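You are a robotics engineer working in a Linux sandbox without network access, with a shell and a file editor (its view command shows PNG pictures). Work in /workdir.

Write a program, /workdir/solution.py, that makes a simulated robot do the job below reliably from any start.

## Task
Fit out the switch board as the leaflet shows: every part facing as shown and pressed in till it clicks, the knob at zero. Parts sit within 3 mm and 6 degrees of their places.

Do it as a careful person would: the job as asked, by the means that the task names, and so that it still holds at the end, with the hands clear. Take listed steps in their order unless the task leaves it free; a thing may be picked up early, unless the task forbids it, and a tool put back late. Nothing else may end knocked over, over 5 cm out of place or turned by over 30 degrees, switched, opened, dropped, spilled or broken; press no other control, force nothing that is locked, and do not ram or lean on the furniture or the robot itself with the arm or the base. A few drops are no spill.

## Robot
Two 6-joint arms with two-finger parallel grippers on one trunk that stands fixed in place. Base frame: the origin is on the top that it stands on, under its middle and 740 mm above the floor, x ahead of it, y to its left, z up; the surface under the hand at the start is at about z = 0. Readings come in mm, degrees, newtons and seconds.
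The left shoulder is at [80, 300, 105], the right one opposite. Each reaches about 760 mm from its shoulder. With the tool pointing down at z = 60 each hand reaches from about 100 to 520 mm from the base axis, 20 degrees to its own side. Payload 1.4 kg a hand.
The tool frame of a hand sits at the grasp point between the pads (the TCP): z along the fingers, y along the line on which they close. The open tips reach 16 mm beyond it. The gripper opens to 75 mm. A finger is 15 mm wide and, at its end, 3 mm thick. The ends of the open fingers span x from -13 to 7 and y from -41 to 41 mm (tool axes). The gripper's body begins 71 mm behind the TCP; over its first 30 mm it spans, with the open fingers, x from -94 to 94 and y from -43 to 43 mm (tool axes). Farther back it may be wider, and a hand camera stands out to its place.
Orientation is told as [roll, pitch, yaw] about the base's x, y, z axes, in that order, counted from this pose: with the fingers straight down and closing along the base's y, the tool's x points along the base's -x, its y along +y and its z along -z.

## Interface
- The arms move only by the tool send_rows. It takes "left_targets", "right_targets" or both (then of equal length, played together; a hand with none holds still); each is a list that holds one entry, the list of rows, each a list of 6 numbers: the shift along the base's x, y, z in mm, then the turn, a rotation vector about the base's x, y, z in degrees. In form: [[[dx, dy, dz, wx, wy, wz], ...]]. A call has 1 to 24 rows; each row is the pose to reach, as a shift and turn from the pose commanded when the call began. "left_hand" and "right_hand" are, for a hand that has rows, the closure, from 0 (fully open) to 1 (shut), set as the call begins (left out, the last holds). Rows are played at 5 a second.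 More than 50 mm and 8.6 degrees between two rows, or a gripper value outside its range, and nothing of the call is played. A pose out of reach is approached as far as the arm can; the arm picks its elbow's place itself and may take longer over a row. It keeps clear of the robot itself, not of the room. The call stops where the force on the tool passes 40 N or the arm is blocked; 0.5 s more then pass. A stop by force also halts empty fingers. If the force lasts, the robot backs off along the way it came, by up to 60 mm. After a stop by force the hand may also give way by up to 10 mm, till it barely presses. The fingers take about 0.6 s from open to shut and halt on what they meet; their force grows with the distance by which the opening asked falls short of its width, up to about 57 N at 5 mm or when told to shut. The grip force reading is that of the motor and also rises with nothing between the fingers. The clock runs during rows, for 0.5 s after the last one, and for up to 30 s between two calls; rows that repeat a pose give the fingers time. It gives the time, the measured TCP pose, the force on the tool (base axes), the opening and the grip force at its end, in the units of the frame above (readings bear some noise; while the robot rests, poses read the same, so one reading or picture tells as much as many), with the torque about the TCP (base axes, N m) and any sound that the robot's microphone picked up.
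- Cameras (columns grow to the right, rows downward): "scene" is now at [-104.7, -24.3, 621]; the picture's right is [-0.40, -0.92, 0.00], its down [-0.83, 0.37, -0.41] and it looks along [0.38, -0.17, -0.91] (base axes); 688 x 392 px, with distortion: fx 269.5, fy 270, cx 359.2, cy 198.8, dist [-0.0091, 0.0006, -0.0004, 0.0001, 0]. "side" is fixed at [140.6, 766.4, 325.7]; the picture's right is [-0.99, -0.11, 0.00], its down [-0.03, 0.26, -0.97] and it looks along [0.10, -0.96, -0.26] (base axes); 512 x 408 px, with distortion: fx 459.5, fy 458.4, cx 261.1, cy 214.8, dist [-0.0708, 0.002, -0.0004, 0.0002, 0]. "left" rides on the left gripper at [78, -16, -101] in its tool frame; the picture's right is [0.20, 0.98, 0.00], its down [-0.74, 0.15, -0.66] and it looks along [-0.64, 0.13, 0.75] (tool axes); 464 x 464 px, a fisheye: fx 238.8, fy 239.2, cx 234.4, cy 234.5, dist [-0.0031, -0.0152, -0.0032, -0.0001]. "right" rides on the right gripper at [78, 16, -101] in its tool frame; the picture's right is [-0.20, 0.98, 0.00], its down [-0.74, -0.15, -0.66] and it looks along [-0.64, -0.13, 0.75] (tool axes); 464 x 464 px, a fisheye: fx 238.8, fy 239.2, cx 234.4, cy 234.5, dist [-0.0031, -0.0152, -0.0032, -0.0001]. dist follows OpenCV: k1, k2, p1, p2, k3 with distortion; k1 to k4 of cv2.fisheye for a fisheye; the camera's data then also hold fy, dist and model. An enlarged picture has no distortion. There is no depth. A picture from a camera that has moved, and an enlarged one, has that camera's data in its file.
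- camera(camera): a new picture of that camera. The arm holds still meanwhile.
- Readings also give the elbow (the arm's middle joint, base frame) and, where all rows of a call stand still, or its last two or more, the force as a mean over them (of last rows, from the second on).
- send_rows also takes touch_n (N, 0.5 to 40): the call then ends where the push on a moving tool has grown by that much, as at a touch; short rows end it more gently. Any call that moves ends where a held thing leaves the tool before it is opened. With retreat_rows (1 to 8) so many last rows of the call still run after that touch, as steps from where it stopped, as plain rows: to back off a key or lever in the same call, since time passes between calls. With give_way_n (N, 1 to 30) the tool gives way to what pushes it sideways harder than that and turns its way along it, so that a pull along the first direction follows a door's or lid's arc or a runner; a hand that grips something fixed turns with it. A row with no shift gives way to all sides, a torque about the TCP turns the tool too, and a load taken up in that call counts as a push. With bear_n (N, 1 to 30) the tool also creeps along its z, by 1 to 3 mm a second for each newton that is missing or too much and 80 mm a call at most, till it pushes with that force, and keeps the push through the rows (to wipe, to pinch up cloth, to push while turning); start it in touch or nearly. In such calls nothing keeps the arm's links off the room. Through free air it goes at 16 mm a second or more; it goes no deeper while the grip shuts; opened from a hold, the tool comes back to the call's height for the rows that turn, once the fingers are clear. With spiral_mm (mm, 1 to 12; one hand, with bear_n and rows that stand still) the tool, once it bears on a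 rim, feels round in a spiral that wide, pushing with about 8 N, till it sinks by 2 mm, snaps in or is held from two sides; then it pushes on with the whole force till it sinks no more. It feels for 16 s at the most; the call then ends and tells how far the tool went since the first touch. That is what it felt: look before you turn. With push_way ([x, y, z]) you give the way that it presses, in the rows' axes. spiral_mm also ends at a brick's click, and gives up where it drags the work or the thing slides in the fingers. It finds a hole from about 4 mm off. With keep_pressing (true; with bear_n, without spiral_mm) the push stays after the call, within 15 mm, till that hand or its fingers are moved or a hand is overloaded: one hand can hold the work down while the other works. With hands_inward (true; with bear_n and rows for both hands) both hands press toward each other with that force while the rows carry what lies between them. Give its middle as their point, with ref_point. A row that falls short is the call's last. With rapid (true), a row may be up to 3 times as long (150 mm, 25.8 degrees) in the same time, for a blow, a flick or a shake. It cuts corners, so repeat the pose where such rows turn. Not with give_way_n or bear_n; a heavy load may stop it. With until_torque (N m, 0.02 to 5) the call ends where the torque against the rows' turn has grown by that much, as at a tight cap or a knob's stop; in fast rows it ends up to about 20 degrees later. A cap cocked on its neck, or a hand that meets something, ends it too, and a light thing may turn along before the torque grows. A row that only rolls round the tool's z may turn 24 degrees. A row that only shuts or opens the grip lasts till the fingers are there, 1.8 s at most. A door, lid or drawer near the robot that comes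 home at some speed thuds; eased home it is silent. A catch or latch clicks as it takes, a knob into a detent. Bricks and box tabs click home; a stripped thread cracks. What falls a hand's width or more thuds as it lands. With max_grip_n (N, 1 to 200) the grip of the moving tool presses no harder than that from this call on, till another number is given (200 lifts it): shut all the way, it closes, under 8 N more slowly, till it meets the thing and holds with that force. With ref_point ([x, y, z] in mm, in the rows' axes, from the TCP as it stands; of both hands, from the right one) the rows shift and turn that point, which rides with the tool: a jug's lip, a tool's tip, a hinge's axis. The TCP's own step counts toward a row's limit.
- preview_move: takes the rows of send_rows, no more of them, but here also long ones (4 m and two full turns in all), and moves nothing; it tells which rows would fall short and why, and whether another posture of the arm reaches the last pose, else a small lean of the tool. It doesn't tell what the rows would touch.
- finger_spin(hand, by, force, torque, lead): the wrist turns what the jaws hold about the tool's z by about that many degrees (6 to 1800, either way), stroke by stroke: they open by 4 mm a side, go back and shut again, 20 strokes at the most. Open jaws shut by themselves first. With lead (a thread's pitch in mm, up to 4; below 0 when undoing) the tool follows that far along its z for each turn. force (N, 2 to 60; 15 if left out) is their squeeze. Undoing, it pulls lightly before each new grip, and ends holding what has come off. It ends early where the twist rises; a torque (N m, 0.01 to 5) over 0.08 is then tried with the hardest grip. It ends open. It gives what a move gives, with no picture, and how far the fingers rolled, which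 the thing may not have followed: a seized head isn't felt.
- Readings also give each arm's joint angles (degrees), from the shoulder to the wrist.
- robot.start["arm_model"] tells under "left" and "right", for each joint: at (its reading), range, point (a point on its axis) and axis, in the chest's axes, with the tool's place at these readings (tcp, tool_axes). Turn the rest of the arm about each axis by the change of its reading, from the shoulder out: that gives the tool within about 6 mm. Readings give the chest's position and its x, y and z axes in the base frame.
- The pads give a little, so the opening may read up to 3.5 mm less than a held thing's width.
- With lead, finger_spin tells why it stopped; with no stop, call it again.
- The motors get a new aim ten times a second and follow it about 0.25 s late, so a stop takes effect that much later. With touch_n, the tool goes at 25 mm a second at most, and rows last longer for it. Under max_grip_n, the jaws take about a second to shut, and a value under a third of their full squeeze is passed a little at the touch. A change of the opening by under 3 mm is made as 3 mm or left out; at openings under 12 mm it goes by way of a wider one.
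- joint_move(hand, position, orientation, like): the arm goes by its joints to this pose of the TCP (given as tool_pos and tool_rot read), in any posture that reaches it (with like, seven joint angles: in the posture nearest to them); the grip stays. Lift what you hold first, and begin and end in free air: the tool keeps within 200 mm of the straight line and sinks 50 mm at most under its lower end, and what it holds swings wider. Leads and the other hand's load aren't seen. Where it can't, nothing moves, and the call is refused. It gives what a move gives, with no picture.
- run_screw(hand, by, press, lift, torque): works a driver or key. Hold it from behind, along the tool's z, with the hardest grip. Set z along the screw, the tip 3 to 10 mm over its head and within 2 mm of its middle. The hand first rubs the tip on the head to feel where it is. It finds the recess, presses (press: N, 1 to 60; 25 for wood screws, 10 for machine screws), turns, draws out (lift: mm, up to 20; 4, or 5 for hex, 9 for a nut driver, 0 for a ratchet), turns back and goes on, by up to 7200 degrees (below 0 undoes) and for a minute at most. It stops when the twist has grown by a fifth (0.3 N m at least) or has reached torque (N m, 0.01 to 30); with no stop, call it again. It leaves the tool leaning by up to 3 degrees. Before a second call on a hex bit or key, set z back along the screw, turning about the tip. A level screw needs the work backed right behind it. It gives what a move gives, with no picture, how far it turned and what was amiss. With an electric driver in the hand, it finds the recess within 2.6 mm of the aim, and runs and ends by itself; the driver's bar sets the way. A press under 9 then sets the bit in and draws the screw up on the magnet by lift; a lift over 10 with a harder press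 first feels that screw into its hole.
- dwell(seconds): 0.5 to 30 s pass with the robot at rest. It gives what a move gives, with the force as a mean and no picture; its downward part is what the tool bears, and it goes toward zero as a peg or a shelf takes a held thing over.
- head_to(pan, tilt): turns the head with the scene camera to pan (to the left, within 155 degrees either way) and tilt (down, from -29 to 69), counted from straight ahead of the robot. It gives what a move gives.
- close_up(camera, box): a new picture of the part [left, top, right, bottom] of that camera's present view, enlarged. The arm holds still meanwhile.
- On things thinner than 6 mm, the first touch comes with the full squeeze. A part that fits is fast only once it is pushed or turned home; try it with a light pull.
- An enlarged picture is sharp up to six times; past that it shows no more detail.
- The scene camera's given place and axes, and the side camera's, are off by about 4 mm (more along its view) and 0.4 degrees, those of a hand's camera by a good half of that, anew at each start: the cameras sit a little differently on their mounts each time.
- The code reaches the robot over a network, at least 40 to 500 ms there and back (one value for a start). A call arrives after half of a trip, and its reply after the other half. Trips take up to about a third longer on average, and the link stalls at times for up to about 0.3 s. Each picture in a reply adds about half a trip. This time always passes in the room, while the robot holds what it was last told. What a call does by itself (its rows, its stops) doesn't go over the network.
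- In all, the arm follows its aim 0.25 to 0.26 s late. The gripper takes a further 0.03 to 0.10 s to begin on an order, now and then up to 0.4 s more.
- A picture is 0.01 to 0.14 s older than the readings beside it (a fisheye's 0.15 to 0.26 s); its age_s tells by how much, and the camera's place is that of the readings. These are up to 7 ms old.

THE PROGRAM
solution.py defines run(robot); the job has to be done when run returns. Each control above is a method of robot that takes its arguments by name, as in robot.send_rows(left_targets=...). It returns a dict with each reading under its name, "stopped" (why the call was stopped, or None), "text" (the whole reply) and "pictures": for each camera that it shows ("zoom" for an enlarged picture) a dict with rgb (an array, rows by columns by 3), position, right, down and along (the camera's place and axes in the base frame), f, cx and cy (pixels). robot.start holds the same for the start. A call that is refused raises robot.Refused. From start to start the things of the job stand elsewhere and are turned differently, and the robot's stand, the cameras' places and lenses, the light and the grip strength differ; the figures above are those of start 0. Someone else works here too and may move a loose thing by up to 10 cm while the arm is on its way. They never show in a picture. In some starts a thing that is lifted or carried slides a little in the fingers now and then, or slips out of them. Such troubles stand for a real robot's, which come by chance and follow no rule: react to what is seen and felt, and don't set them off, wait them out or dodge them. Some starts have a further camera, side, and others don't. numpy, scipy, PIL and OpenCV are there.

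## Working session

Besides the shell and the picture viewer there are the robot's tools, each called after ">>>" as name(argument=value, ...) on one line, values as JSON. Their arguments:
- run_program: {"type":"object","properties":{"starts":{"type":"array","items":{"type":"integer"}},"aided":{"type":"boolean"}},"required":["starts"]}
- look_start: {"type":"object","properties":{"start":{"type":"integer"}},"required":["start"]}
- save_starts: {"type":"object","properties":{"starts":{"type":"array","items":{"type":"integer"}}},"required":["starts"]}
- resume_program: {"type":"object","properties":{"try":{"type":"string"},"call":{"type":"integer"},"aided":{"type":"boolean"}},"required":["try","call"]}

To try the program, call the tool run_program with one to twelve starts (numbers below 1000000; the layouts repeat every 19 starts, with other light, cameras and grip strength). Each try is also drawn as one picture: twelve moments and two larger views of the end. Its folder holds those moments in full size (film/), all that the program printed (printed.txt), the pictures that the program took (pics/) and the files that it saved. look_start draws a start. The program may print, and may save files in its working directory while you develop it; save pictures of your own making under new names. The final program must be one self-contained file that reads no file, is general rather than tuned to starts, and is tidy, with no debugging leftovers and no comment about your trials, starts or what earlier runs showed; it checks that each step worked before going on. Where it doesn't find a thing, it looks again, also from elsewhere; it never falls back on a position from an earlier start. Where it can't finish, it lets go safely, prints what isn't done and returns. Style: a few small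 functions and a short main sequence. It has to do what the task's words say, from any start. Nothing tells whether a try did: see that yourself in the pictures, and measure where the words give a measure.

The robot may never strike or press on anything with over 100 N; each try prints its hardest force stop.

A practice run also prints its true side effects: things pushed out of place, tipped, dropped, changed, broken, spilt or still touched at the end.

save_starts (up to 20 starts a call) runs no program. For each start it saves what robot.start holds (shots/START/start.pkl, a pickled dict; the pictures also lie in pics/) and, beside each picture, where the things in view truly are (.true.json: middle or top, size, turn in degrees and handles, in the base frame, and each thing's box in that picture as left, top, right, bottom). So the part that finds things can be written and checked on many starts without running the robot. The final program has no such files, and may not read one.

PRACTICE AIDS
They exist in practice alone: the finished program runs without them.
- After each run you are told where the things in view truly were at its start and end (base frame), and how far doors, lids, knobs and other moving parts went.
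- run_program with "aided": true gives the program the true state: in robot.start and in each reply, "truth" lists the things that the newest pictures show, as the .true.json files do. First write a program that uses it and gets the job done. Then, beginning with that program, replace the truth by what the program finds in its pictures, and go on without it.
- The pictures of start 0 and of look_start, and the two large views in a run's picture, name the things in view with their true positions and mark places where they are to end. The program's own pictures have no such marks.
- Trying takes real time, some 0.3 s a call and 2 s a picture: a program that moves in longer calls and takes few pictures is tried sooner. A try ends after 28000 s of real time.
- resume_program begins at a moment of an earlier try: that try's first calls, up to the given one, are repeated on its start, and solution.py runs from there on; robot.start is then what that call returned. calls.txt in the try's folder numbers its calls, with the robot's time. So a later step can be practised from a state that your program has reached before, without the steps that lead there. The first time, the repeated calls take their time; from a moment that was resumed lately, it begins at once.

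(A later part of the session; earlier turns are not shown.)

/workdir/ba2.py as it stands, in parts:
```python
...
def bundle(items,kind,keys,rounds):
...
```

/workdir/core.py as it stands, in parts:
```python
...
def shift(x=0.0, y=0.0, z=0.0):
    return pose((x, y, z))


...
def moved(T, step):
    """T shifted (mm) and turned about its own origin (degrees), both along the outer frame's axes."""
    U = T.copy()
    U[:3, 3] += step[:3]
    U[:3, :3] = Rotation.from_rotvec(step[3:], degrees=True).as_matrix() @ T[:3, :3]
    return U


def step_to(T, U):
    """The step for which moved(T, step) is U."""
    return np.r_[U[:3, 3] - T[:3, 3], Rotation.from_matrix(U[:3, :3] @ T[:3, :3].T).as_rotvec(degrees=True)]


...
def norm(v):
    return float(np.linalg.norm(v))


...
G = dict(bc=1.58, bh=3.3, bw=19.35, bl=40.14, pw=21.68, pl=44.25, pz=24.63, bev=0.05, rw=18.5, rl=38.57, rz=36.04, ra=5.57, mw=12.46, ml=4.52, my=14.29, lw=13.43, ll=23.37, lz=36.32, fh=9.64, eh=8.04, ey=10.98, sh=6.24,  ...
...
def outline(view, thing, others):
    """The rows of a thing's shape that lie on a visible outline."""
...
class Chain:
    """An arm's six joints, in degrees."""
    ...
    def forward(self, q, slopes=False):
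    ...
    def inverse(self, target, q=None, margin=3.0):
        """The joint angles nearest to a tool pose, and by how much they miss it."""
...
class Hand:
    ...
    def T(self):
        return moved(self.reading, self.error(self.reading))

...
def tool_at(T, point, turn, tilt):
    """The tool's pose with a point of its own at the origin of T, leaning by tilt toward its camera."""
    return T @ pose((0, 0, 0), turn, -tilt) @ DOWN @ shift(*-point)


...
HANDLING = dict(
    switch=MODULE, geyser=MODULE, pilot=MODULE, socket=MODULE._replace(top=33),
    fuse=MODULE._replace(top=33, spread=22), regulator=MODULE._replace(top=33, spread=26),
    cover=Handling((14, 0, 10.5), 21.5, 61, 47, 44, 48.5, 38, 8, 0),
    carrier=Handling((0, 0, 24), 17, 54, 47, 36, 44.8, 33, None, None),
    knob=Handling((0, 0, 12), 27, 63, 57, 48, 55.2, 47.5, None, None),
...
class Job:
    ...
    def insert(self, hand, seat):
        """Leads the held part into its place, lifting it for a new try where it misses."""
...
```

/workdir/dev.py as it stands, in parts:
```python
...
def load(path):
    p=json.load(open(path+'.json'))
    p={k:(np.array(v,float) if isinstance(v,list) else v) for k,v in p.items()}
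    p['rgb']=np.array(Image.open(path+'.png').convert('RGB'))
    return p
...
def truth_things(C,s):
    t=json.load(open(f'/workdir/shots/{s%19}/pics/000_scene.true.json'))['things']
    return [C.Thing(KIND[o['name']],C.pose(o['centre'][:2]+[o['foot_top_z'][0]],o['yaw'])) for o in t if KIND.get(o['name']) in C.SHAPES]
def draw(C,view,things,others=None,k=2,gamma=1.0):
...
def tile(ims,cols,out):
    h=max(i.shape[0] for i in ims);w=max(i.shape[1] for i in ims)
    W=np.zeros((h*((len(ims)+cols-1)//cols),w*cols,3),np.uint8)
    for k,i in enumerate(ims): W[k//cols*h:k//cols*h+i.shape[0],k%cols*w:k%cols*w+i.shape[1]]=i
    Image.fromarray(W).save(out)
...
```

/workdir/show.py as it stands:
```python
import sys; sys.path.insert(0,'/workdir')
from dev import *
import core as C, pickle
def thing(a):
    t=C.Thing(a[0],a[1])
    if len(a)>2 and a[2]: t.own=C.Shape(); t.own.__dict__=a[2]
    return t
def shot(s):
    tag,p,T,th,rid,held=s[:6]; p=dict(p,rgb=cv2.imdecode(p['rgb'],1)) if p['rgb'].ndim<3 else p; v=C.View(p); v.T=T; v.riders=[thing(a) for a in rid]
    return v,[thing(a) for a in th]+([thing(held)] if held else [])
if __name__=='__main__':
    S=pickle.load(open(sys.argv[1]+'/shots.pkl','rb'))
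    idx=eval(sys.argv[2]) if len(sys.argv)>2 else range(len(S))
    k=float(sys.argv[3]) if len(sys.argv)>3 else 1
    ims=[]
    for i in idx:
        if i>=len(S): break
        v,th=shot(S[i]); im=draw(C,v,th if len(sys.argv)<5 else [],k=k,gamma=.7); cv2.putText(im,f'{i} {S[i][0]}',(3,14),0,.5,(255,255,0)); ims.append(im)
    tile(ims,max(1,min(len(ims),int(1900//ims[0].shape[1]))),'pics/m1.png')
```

View /workdir/runs/017_start113/film.png

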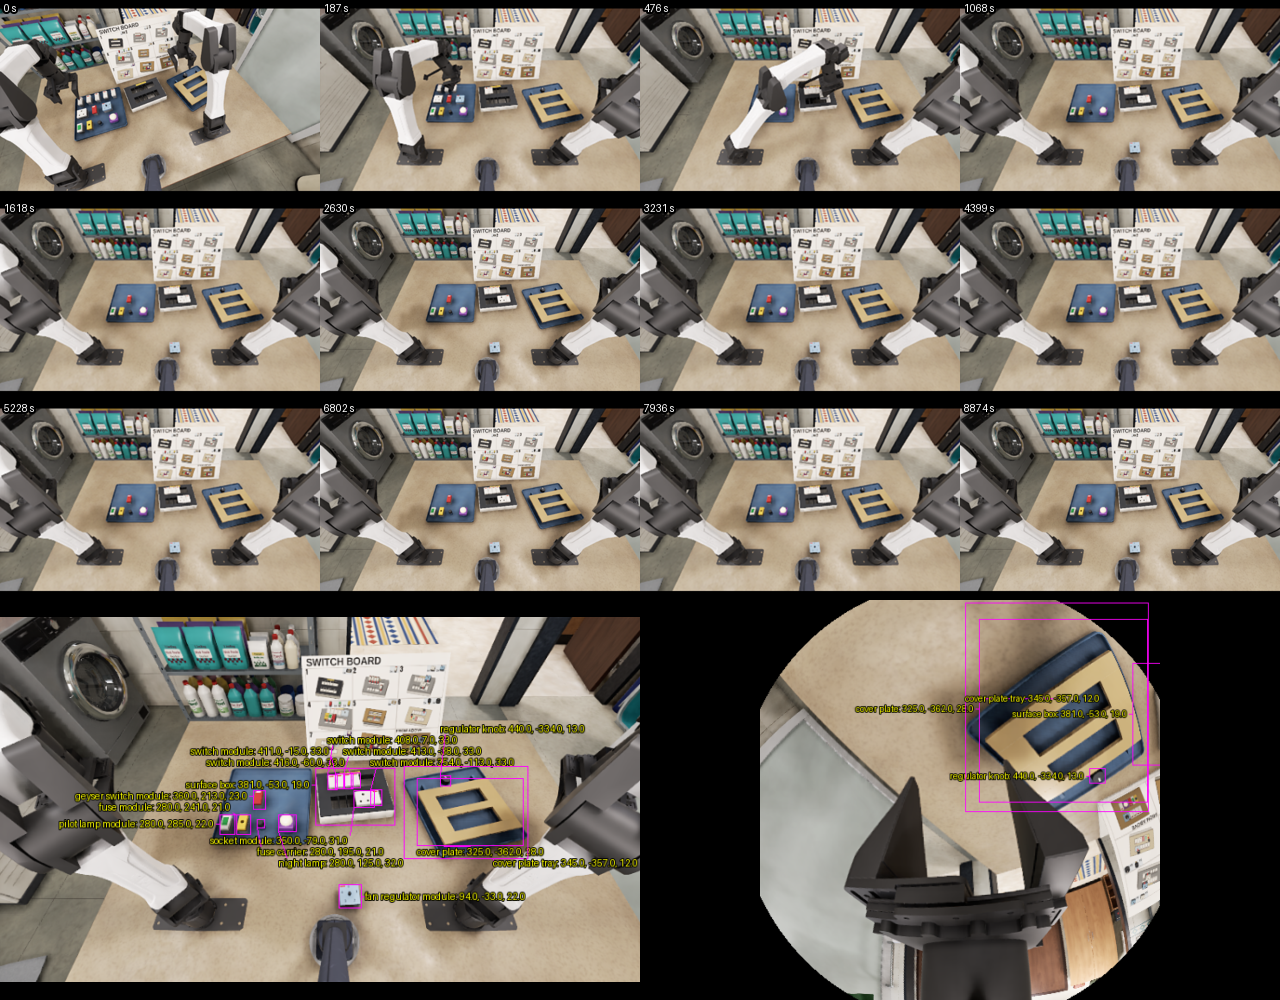

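```bash
cd /workdir; awk '/^PART regulator/,/^PART geyser/' runs/017_start107/printed.txt | cut -c1-330 | head -48; echo; awk '/^PART cover/,/^PART carrier/' runs/017_start97/printed.txt | cut -c1-130 | head -40
```

```text
PART regulator 2 1 t 574.4
  pick left 14 180 [362.75 196.97   4.22] opening 62.0
    #122 look 0.69 [-0.56 -1.09 -0.67  0.02 -0.09 -0.73]
   approach [  0.17   0.86 -70.28   0.68   0.87   0.35] ('regulator', 0.79, 216)
    #123 look 0.77 [ 0.5   2.09  0.76 -0.07 -0.07  0.25]
   align [-0.15 -2.36 -0.62  0.06  0.15  0.11] ('regulator', 0.76, 220)
    #124 look 0.78 [-0.34  0.06 -0.23 -0.03  0.03  0.05]
   align [ 0.13 -0.38  0.3   0.05  0.2  -0.26] ('regulator', 0.75, 220)
    #125 look 0.73 [-0.37  0.34  0.24  0.06  0.04 -0.03]
   pick [ 0.03 -0.07 -0.62  0.12  0.1   0.47] ('regulator', 0.71, 220)
   width 43.3
    #126 examine 0.75 [ 0.24  0.27 -0.64 -0.35  0.14 -0.41] cam [-0.22 -0.42 -0.53] sq [ 0.27 -0.35 -0.41]
  relay [140.   0.]
    #127 look 0.71 [-0.2  -2.   -4.11 -0.24 -0.33 -0.3 ]
    #128 examine 0.63 [-0.06  0.05  0.22 -0.05  0.05 -0.04] cam [ 0.    0.06 -0.1 ] sq [ 0.32 -0.4  -0.44]
   approach [  0.6    3.33 -70.19   0.93   0.64   0.58] None
    #129 look 0.71 [ 1.48 -2.36  0.64 -0.23  0.42  0.46]
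    #130 examine 0.57 [-0.82 -0.09 -0.02  0.15 -1.18  0.11] cam [-0.  0. -0.] sq [ 0.23 -0.25 -0.34]
   align [-1.02  1.62  0.8   0.96 -1.12 -0.38] None
    #131 look 0.7 [-1.59 -1.52  1.31  0.23  0.32  0.2 ]
  pick right 14 0 [138.21   1.77  -0.15] opening 62.0
    #132 look 0.75 [-0.21 -3.2  -0.14  0.37  0.26  0.01]
   approach [  4.26   4.71 -69.43   0.1   -1.    -1.3 ] ('regulator', 0.77, 218)
    #133 look 0.73 [-0.05 -1.06  0.25 -0.26  0.07 -0.05]
   align [ 0.88 -0.57 -0.02  0.39 -0.    0.17] ('regulator', 0.74, 220)
    #134 look 0.66 [-0.91 -1.06  0.1   0.27 -0.05  0.48]
   pick [ 1.19  0.23  0.74 -0.01 -0.15 -0.  ] ('regulator', 0.52, 220)
   width 43.7
   >> 635.5 stopped in row 6 (right hand): the held thing left the tool; the commanded pose is now the measured one
   relax [ 0.1 -0.2 -0.5]
MISHAP 636.5 the regulator slipped out of the fingers
the regulator slipped out of the fingers
  SELECT tra:0.73 box:0.73 tra:0.72 gey:0.67 pil:0.72 fus:0.81 car:0.73 lam:0.53 cov:0.81 kno:0.71 reg:0.62 | missing [] | rest [(0.5, 'carrier'), (0.46, 'carrier'), (0.42, 'carrier')]
  SURVEY 643.3 box(366,-48,0;-103) tra(336,-325,0;84) tra(361,248,-0;89) fus(285,295,4;-91) cov(319,-323,24;-96) car(285,249,6;-91) pil(285,339,4;-90) kno(438,-334,4;-95) gey(365,266,4;-91) reg(132,21,0;-102) lam(285,179,6;-87)
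  pick right 14 0 [131.99  21.18   0.  ] opening 62.0
    #135 look 0.73 [-8.29  2.56  6.19  4.41 -0.07 -1.35]
   approach [ 13.    -5.13 -76.33  -4.49  -0.69   0.61] ('regulator', 0.76, 213)
    #136 look 0.73 [ 0.85 -0.73 -0.71  0.2  -0.   -0.04]
   align [-1.48  0.17  1.02 -0.24 -0.05  0.25] ('regulator', 0.76, 220)
    #137 look 0.65 [ 0.43 -1.03  0.32  0.33  0.05  0.25]
   pick [ 0.83  0.09 -0.05 -0.41 -0.21 -0.04] ('regulator', 0.52, 220)
   width 43.3
    #138 examine 0.78 [-0.37  0.48 -0.85  0.04 -0.56 -0.1 ] cam [ 0.21 -0.    0.02] sq [ 0.48  0.05 -0.1 ]
    #139 look 0.76 [-0.32 -2.26  1.68 -0.54 -1.53 -0.61]
    #140 examine 0.73 [-0.01 -0.11  0.08  0.18  0.11  0.1 ] cam [-0.04  0.16 -0.09] sq [0.36 0.23 0.  ]
   approach [  1.72   5.27 -15.37   1.04   1.16   1.52] ('box', 0.84, 330)
    #141 look 0.72 [-0.07 -0.09  0.46  0.08  0.02 -0.19]
    #142 examine 0.75 [ 0.01  0.06 -0.02 -0.11  0.03  0.01] cam [-0.04 -0.11 -0.17] sq [0.42 0.12 0.01]

PART cover 0 0 t 1268.2
  pick right 26 180 [ 558.91 -305.74   24.15] opening 39.5
    #226 look 0.74 [ 0.34 -2.6   3.83 -0.51 -0.9  -0.65]
   approach [  0.68  -1.73 -72.97   0.75   1.24   0.44] ('cover', 0.85, 501)
    #227 look 0.74 [-3.25  1.6  -0.09 -0.46  0.47  0.23]
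   align [ 4.78 -2.11  1.85  0.34 -0.68  0.15] ('cover', 0.8, 439)
    #228 look 0.81 [ 0.56 -0.38 -0.06  0.13  0.08 -0.27]
   align [-1.14  1.04 -4.61 -0.08  0.59  0.08] ('cover', 0.84, 446)
    #229 look 0.74 [-0.07  0.27  1.07  0.14 -0.27  0.04]
   pick [-0.96  1.05 -7.   -0.15  0.63  0.13] ('cover', 0.8, 436)
MISHAP 1290.6 the fingers don't get round the cover
the fingers don't get round the cover
  pick right 26 180 [ 559.81 -304.74   23.66] opening 39.5
    #230 look 0.78 [-1.96 -0.42 -0.83 -0.14  0.7  -0.33]
   approach [  1.03   0.68 -68.81  -0.04  -0.32   0.05] ('cover', 0.85, 492)
   >> 1300.0 stopped in row 4 (right hand): the force on the tool passed its limit at 40 N (the readings are from after the stop);
   relax [-9.2 -1.3 -2.7]
MISHAP 1301.2 the right arm was stopped on its way
the right arm was stopped on its way
  pick right 26 180 [ 559.73 -304.81   23.22] opening 35.5
    #231 look 0.8 [-1.19 -0.01 -1.57 -0.06  0.16 -0.55]
   approach [  1.87   2.24 -61.91   0.11  -0.56  -0.52] ('cover', 0.86, 491)
    #232 look 0.77 [-4.22  0.03 -0.67  0.06  0.34 -1.4 ]
   align [ 5.1  -0.31  6.94 -0.17 -1.13  0.54] ('cover', 0.83, 431)
    #233 look 0.78 [ 0.11 -0.2  -0.04  0.02 -0.14 -0.04]
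   align [ 0.94  0.63  1.93  0.18 -0.22 -0.03] ('cover', 0.85, 443)
    #234 look 0.69 [-0.19  0.91 -2.65  0.03  0.02  0.42]
   pick [ 1.06  0.75  1.32  0.09 -0.1   0.02] ('cover', 0.77, 426)
   width 20.5
    #235 examine 0.71 [-0.48  0.33 -1.52  0.04  0.05  0.16] cam [-0.74 -0.86  0.67] sq [0.33 0.04 0.16]
    #236 look 0.75 [ 0.44 -0.58 -0.26  0.05  0.23 -1.11]
    #237 examine 0.64 [-0.07  0.06  0.13  0.19 -0.08  0.01] cam [-0.03 -0.07 -0.02] sq [0.39 0.24 0.17]
   approach [  0.46  -1.86 -33.39  -0.59   0.09  -0.84] ('box', 0.78, 862)
    #238 look 0.71 [ 0.49 -1.68  0.45 -0.17  0.1   0.11]
    #239 examine 0.7 [-0.04 -0.02 -0.03  0.03 -0.02  0.03] cam [-0.04 -0.01 -0.08] sq [0.37 0.27 0.2 ]
   align [ 1.1   1.32  0.73 -0.03 -0.43 -0.09] ('box', 0.74, 909)
    #240 look 0.72 [ 0.39  0.38  0.11  0.06 -0.    0.08]
    #241 examine 0.7 [-0.01  0.    0.01  0.03 -0.02  0.02] cam [ 0.01  0.09 -0.04] sq [0.37 0.3  0.22]
   align [ 1.12 -0.35  1.69 -0.3  -0.19 -0.12] ('box', 0.75, 923)
    #242 look 0.75 [-0.58  0.03  0.05  0.27 -0.06  0.05]
```

```bash
cd /workdir; cat > /tmp/plan.py <<'E'
import sys; sys.path.insert(0,'/workdir')
from dev import *
import core as C,pickle
np.set_printoptions(precision=1,suppress=True,linewidth=200)
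def elbow(ch,T):
    def rd(T):
        q=ch.inverse(T)[0]; return C.moved(T,-1.3*C.step_to(ch.forward(q),ch.forward(q+C.SAG)))
    q,m=ch.inverse(rd(T),margin=6); q2,m2=ch.inverse(rd(C.shift(z=45)@T),q,margin=5)
    return q2[2] if max(m,m2)<.5 else 0
for L in eval(sys.argv[1]):
    st=pickle.load(open(f'/workdir/shots/{L}/start.pkl','rb')); chs={s:C.Chain(st['arm_model'][s],st['chest position']) for s in('left','right')}
    th=truth_things(C,L); box=[t for t in th if t.kind=='box'][0]; out=[]
    for kind,c,r in C.LEAFLET:
        p=min((t for t in th if t.kind==kind),key=lambda t:C.norm(t.T[:2,3]-box.T[:2,3])); th.remove(p)
        seat=box.T@C.shift(c*C.PITCH,r*C.ROW,C.HANDLING[kind].seat); best=[]
        for tilt in (14,20,26,32):
            b=(0,'-')
            for s,ch in chs.items():
                for turn in (range(0,360,45) if kind in C.ROUND else (0,180)):
                    h=C.tool_at(C.shift(*C.HANDLING[kind].grip),C.PAD,turn,tilt); e=elbow(ch,p.T@h)
                    if e>b[0]: b=max(b,(min(e,elbow(ch,seat@h)),s[0]))
            best.append(b)
            if b[0]>50: break
        if len(best)>1: out.append(f'{kind[:3]}{c:+.0f}:'+'/'.join(f'{e:.0f}{s}' for e,s in best))
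    print(L,' '.join(out),flush=True)
E
(python3 /tmp/plan.py "range(10)" > /tmp/o1 & python3 /tmp/plan.py "range(10,19)" > /tmp/o2; wait); cat /tmp/o1 /tmp/o2
```

```text
0 swi-2:46l/60l swi-2:0l/49l/63l swi-0:0l/34l/53l swi+0:0l/0l/40l/57l swi+2:0l/0l/42l/60l soc+1:0l/45l/61l gey-0:48l/63l cov+0:0r/0r/0r/0r
1 reg+2:41l/56l
2 swi-0:40l/60l swi+0:0l/45l/63l swi+2:0l/0l/25l/54l soc+1:50r/60r reg+2:0r/0r/41l/61l cov+0:0-/25r/50r/63r kno+2:0-/0-/0-/35r
3 reg+2:46l/59l pil-2:0l/0l/0l/0l
4 pil-2:0l/0l/0l/0l
5 swi-2:47l/60l swi-2:0l/50l swi-0:0l/35l/54l swi+0:0l/0l/41l/58l swi+2:0l/0l/41l/59l soc+1:0l/44l/61l gey-0:48l/62l
6 swi-2:0l/41l/56l swi-2:0l/0l/46l/60l swi-0:0l/0l/28l/50l swi+0:0l/0l/0l/37l swi+2:0l/0l/0l/46l soc+1:0l/0l/48l/63l reg+2:0l/44r/59r gey-0:0l/50l pil-2:47l/61l cov+0:0r/0r/0r/0r
7 reg+2:41l/56l
8 swi+0:49l/58l reg+2:0l/47l/58l pil-2:0l/0l/0l/0l
9 pil-2:0l/0l/0l/0l
10 swi-2:44r/58r swi-0:0l/33r/52r swi+0:0l/0l/0l/46r swi+2:0l/0l/0l/0l soc+1:0l/0l/43r/60r gey-0:46r/61r pil-2:0l/43r/61r cov+0:0r/0r/0r/0r
11 
12 swi-2:49l/56l swi-2:41l/51l swi-0:0l/44l/54l swi+0:0l/32l/47l/57l swi+2:45l/57l reg+2:0l/0l/31l/48l
13 swi-2:42l/56l swi-2:0l/45l/60l swi-0:0l/25l/50l/63l swi+0:0l/0l/35l/54l swi+2:0l/0l/39l/58l soc+1:0l/43l/59l reg+2:0l/48r/62r gey-0:46l/61l cov+0:0r/0r/0r/0r
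14 swi+0:38l/53l reg+2:0l/34l/52l
15 pil-2:0l/0l/0l/0l
16 swi-0:42l/56l swi+0:0l/46l/59l swi+2:27l/51l reg+2:0l/0l/44l/59l lam+1:49r/64r
17 swi-2:0l/46l/59l swi-2:0l/28l/50l/63l swi-0:0l/0l/36l/54l swi+0:0l/0l/0l/43l swi+2:0l/0l/0l/50l soc+1:0l/27l/52l reg+2:0l/48r/62r gey-0:34l/54l
18 swi-2:44l/58l swi-0:0l/47l/61l swi+0:0l/30l/51l swi+2:0l/36l/56l soc+1:41l/58l reg+2:0l/0l/33r/54r cov+0:0r/0r/0r/0r lam+1:49r/64r
```

```bash
cd /workdir; for s in 97 98 101 106 112 113; do grep -B2 -A3 "^MISHAP.*isn't where" runs/017_start$s/printed.txt | grep -E '#|MISHAP' | cut -c1-120 | sed "s/^/$s /"; done; python3 show.py runs/017_start97 "[int(x) for x in '$(grep -B1 "^MISHAP.*isn't where" runs/017_start97/printed.txt | grep -o '#[0-9]*' | tr -d '#' | tr '\n' ' ')'.split()]" 1.3
```

```text
97     #120 look 0.66 [-0.05 -1.8  -2.53  0.1   0.42  0.09]
97 MISHAP 770.1 the socket isn't where it was
97     #508 look 0.63 [ 0.58 -2.17 -1.34  0.35  0.17  1.39]
97 MISHAP 2144.2 the knob isn't where it was
97     #525 look 0.62 [-0.07  3.    1.99  0.58  0.56  0.59]
97 MISHAP 2239.2 the lamp isn't where it was
98     #286 look 0.54 [3.25 5.59 3.86 0.44 0.73 0.04]
98 MISHAP 860.9 the knob isn't where it was
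101     #37 look 0.7 [-0.53 -0.02  0.22 -0.4  -0.12 -0.23]
101 MISHAP 259.9 the switch isn't where it was
106     #102 look 0.63 [-1.73 -0.94 -1.77  0.48 -0.97  0.47]
106 MISHAP 343.6 the socket isn't where it was
112     #45 look 0.67 [-0.25 -0.01  0.41 -0.48 -0.27 -0.23]
112 MISHAP 257.9 the switch isn't where it was
113     #130 look 0.57 [-4.97  0.74 -3.33  0.32  1.29  0.64]
113 MISHAP 558.7 the regulator isn't where it was
```

View /workdir/pics/m1.png

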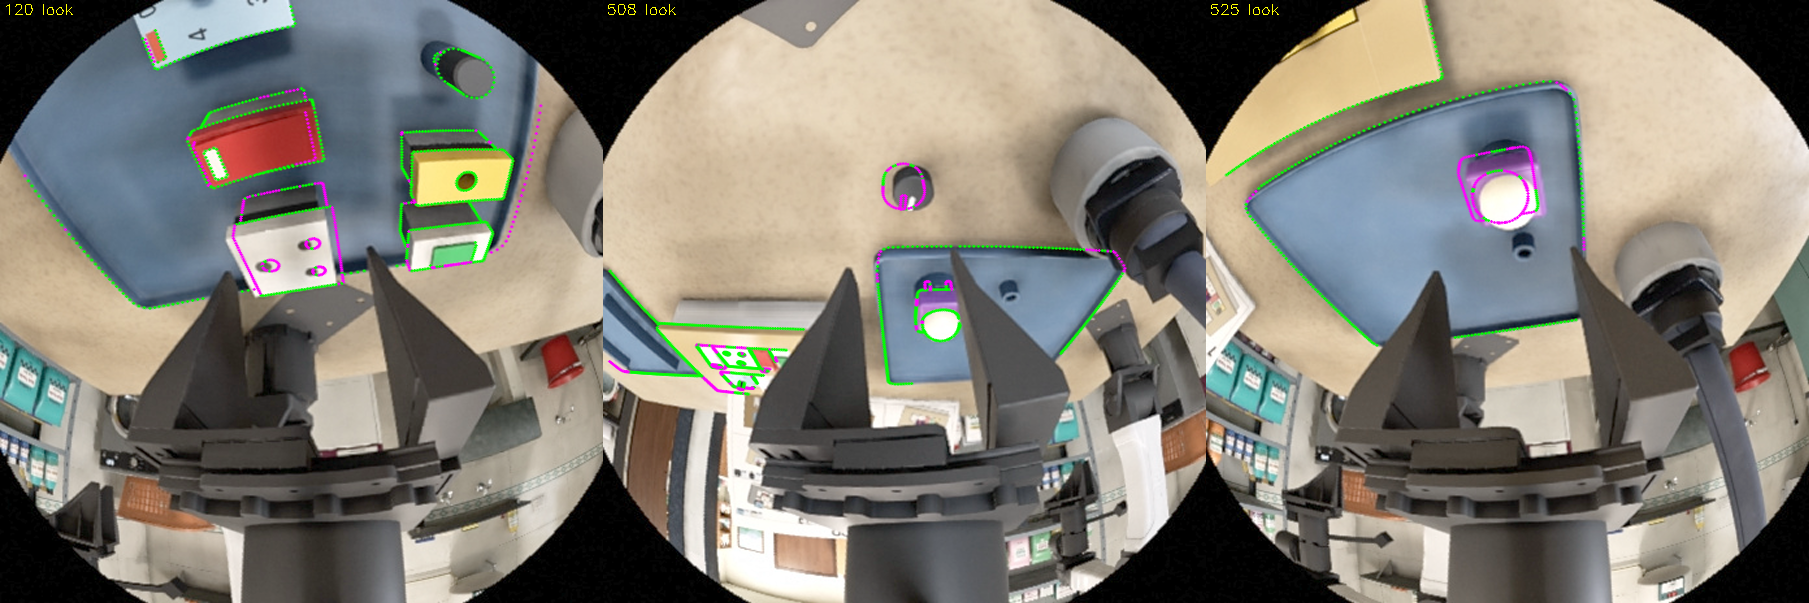

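```bash
cd /workdir; python3 -c "
import json
for o in json.load(open('shots/2/pics/000_scene.true.json'))['things']+json.load(open('shots/3/pics/000_scene.true.json'))['things']:
    if 'tray' in o['name']: print(o)
"; cat > /tmp/t7.py <<'E'
import sys; sys.path.insert(0,'/workdir')
from dev import *
import core as C,pickle,ba2
from show import shot
np.set_printoptions(precision=2,suppress=True,linewidth=200)
items=[]
for st in (96,98,109,111,107):
    S=pickle.load(open(f'runs/017_start{st}/shots.pkl','rb')); n=0
    for i in range(0,len(S),3):
        if S[i][0]!='look': continue
        v,th=shot(S[i])
        for t in th:
            if t.kind=='tray' and C.norm(t.T[:2,3]-v.T[:2,3])<120 and (t.T[1,3]>0)==(sys.argv[1]=='l') and n<8 and len(C.outline(v,t,th))>150:
                items.append((v,t,[o for o in th if o is not t],np.array([4,4,1,.3,.3,2]),t.T.copy())); n+=1
print(len(items))
C.G.update(tw=249,tl=259,tr=14,tz=14,tb=1.5)
ba2.bundle(items,'tray',['tw','tl','tr','tz','tb'],[6,5,4,3,3,2,2,2,2])
json.dump(C.G,open('/tmp/G.json','w'))
tile([draw(C,v,[t],o+[t],k=1.3) for v,t,o,_,_ in items[1::6][:6]],3,'pics/m1.png')
E
python3 /tmp/t7.py r; python3 /tmp/t7.py l
```

```text
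{'name': 'cover plate tray', 'centre': [580.0, -289.0, 12.0], 'size': [250.0, 260.0, 24.0], 'yaw': -39.0, 'tilt': 0, 'foot_top_z': [0.0, 24.0], 'box': [436, 84, 547, 177]}
{'name': 'module tray', 'centre': [360.0, 295.0, 11.0], 'size': [250.0, 260.0, 21.0], 'yaw': -90.0, 'tilt': 0, 'foot_top_z': [0.0, 21.0], 'box': [175, 141, 278, 231]}
0
6 nan 0.0 | 5 nan 0.0 | 4 nan 0.0 | 3 nan 0.0 | 3 nan 0.0 | 2 nan 0.0 | 2 nan 0.0 | 2 nan 0.0 | 2 nan 0.0 | 
 []
tw=249.0(0.71) tl=259.0(0.71) tr=14.0(0.71) tz=14.0(0.71) tb=1.5(0.71)
0
6 nan 0.0 | 5 nan 0.0 | 4 nan 0.0 | 3 nan 0.0 | 3 nan 0.0 | 2 nan 0.0 | 2 nan 0.0 | 2 nan 0.0 | 2 nan 0.0 | 
 []
tw=249.0(0.71) tl=259.0(0.71) tr=14.0(0.71) tz=14.0(0.71) tb=1.5(0.71)
numpy/_core/fromnumeric.py:3860: RuntimeWarning: Mean of empty slice.
  return _methods._mean(a, axis=axis, dtype=dtype,
numpy/_core/_methods.py:144: RuntimeWarning: invalid value encountered in scalar divide
  ret = ret.dtype.type(ret / rcount)
Traceback (most recent call last):
  File "/tmp/t7.py", line 19, in <module>
    tile([draw(C,v,[t],o+[t],k=1.3) for v,t,o,_,_ in items[1::6][:6]],3,'pics/m1.png')
    ~~~~^^^^^^^^^^^^^^^^^^^^^^^^^^^^^^^^^^^^^^^^^^^^^^^^^^^^^^^^^^^^^^^^^^^^^^^^^^^^^^
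  File "/workdir/dev.py", line 37, in tile
    h=max(i.shape[0] for i in ims);w=max(i.shape[1] for i in ims)
ValueError: max() iterable argument is empty
numpy/_core/fromnumeric.py:3860: RuntimeWarning: Mean of empty slice.
  return _methods._mean(a, axis=axis, dtype=dtype,
numpy/_core/_methods.py:144: RuntimeWarning: invalid value encountered in scalar divide
  ret = ret.dtype.type(ret / rcount)
Traceback (most recent call last):
  File "/tmp/t7.py", line 19, in <module>
    tile([draw(C,v,[t],o+[t],k=1.3) for v,t,o,_,_ in items[1::6][:6]],3,'pics/m1.png')
    ~~~~^^^^^^^^^^^^^^^^^^^^^^^^^^^^^^^^^^^^^^^^^^^^^^^^^^^^^^^^^^^^^^^^^^^^^^^^^^^^^^
  File "/workdir/dev.py", line 37, in tile
    h=max(i.shape[0] for i in ims);w=max(i.shape[1] for i in ims)
ValueError: max() iterable argument is empty
```

View /workdir/pics/m1.png

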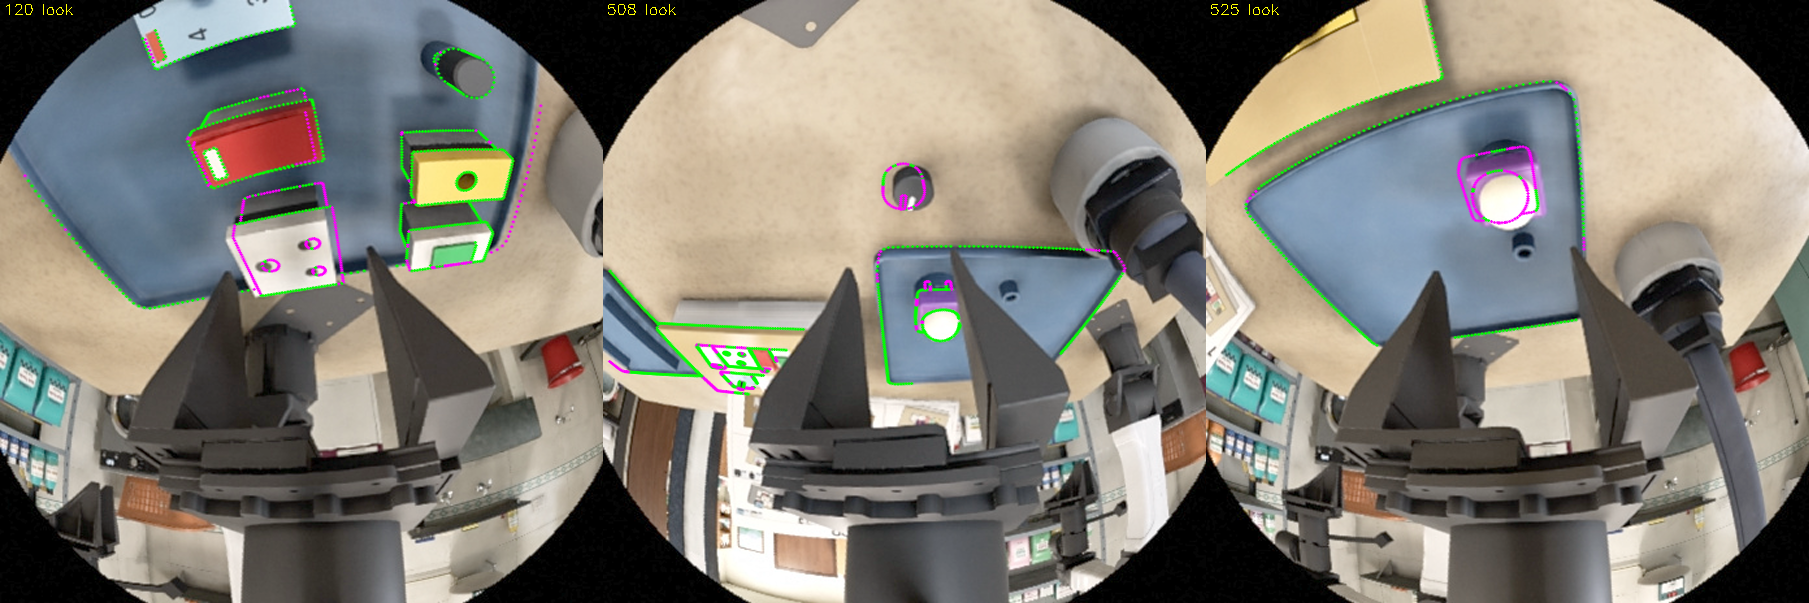

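```bash
cd /workdir; sed -i 's/<120 and/<170 and/; s/th))>150/th))>105/' /tmp/t7.py; python3 /tmp/t7.py r; python3 /tmp/t7.py l
```

```text
7
6 0.889 0.94 | 5 0.903 0.48 | 4 0.908 0.35 | 3 0.914 0.21 | 3 0.914 0.14 | 2 0.917 0.12 | 2 0.917 0.09 | 2 0.917 0.06 | 2 0.917 0.06 | 
 [0.93 0.94 0.94 0.93 0.92 0.89 0.87]
tw=249.47(0.55) tl=258.59(0.57) tr=11.65(0.58) tz=15.06(0.44) tb=1.5(0.71)
25
6 0.843 2.37 | 5 0.849 1.53 | 4 0.854 0.91 | 3 0.859 0.39 | 3 0.864 0.34 | 2 0.865 0.21 | 2 0.865 0.15 | 2 0.87 0.17 | 2 0.872 0.09 | 
 [0.83 0.87 0.91 0.88 0.85 0.86 0.95 0.92 0.89 0.88 0.82 0.84 0.84 0.93 0.87 0.9  0.75 0.8  0.91 0.82 0.88 0.83 0.96 0.89 0.92]
tw=246.35(0.47) tl=254.95(0.47) tr=10.84(0.39) tz=17.19(0.34) tb=2.6(0.27)
```

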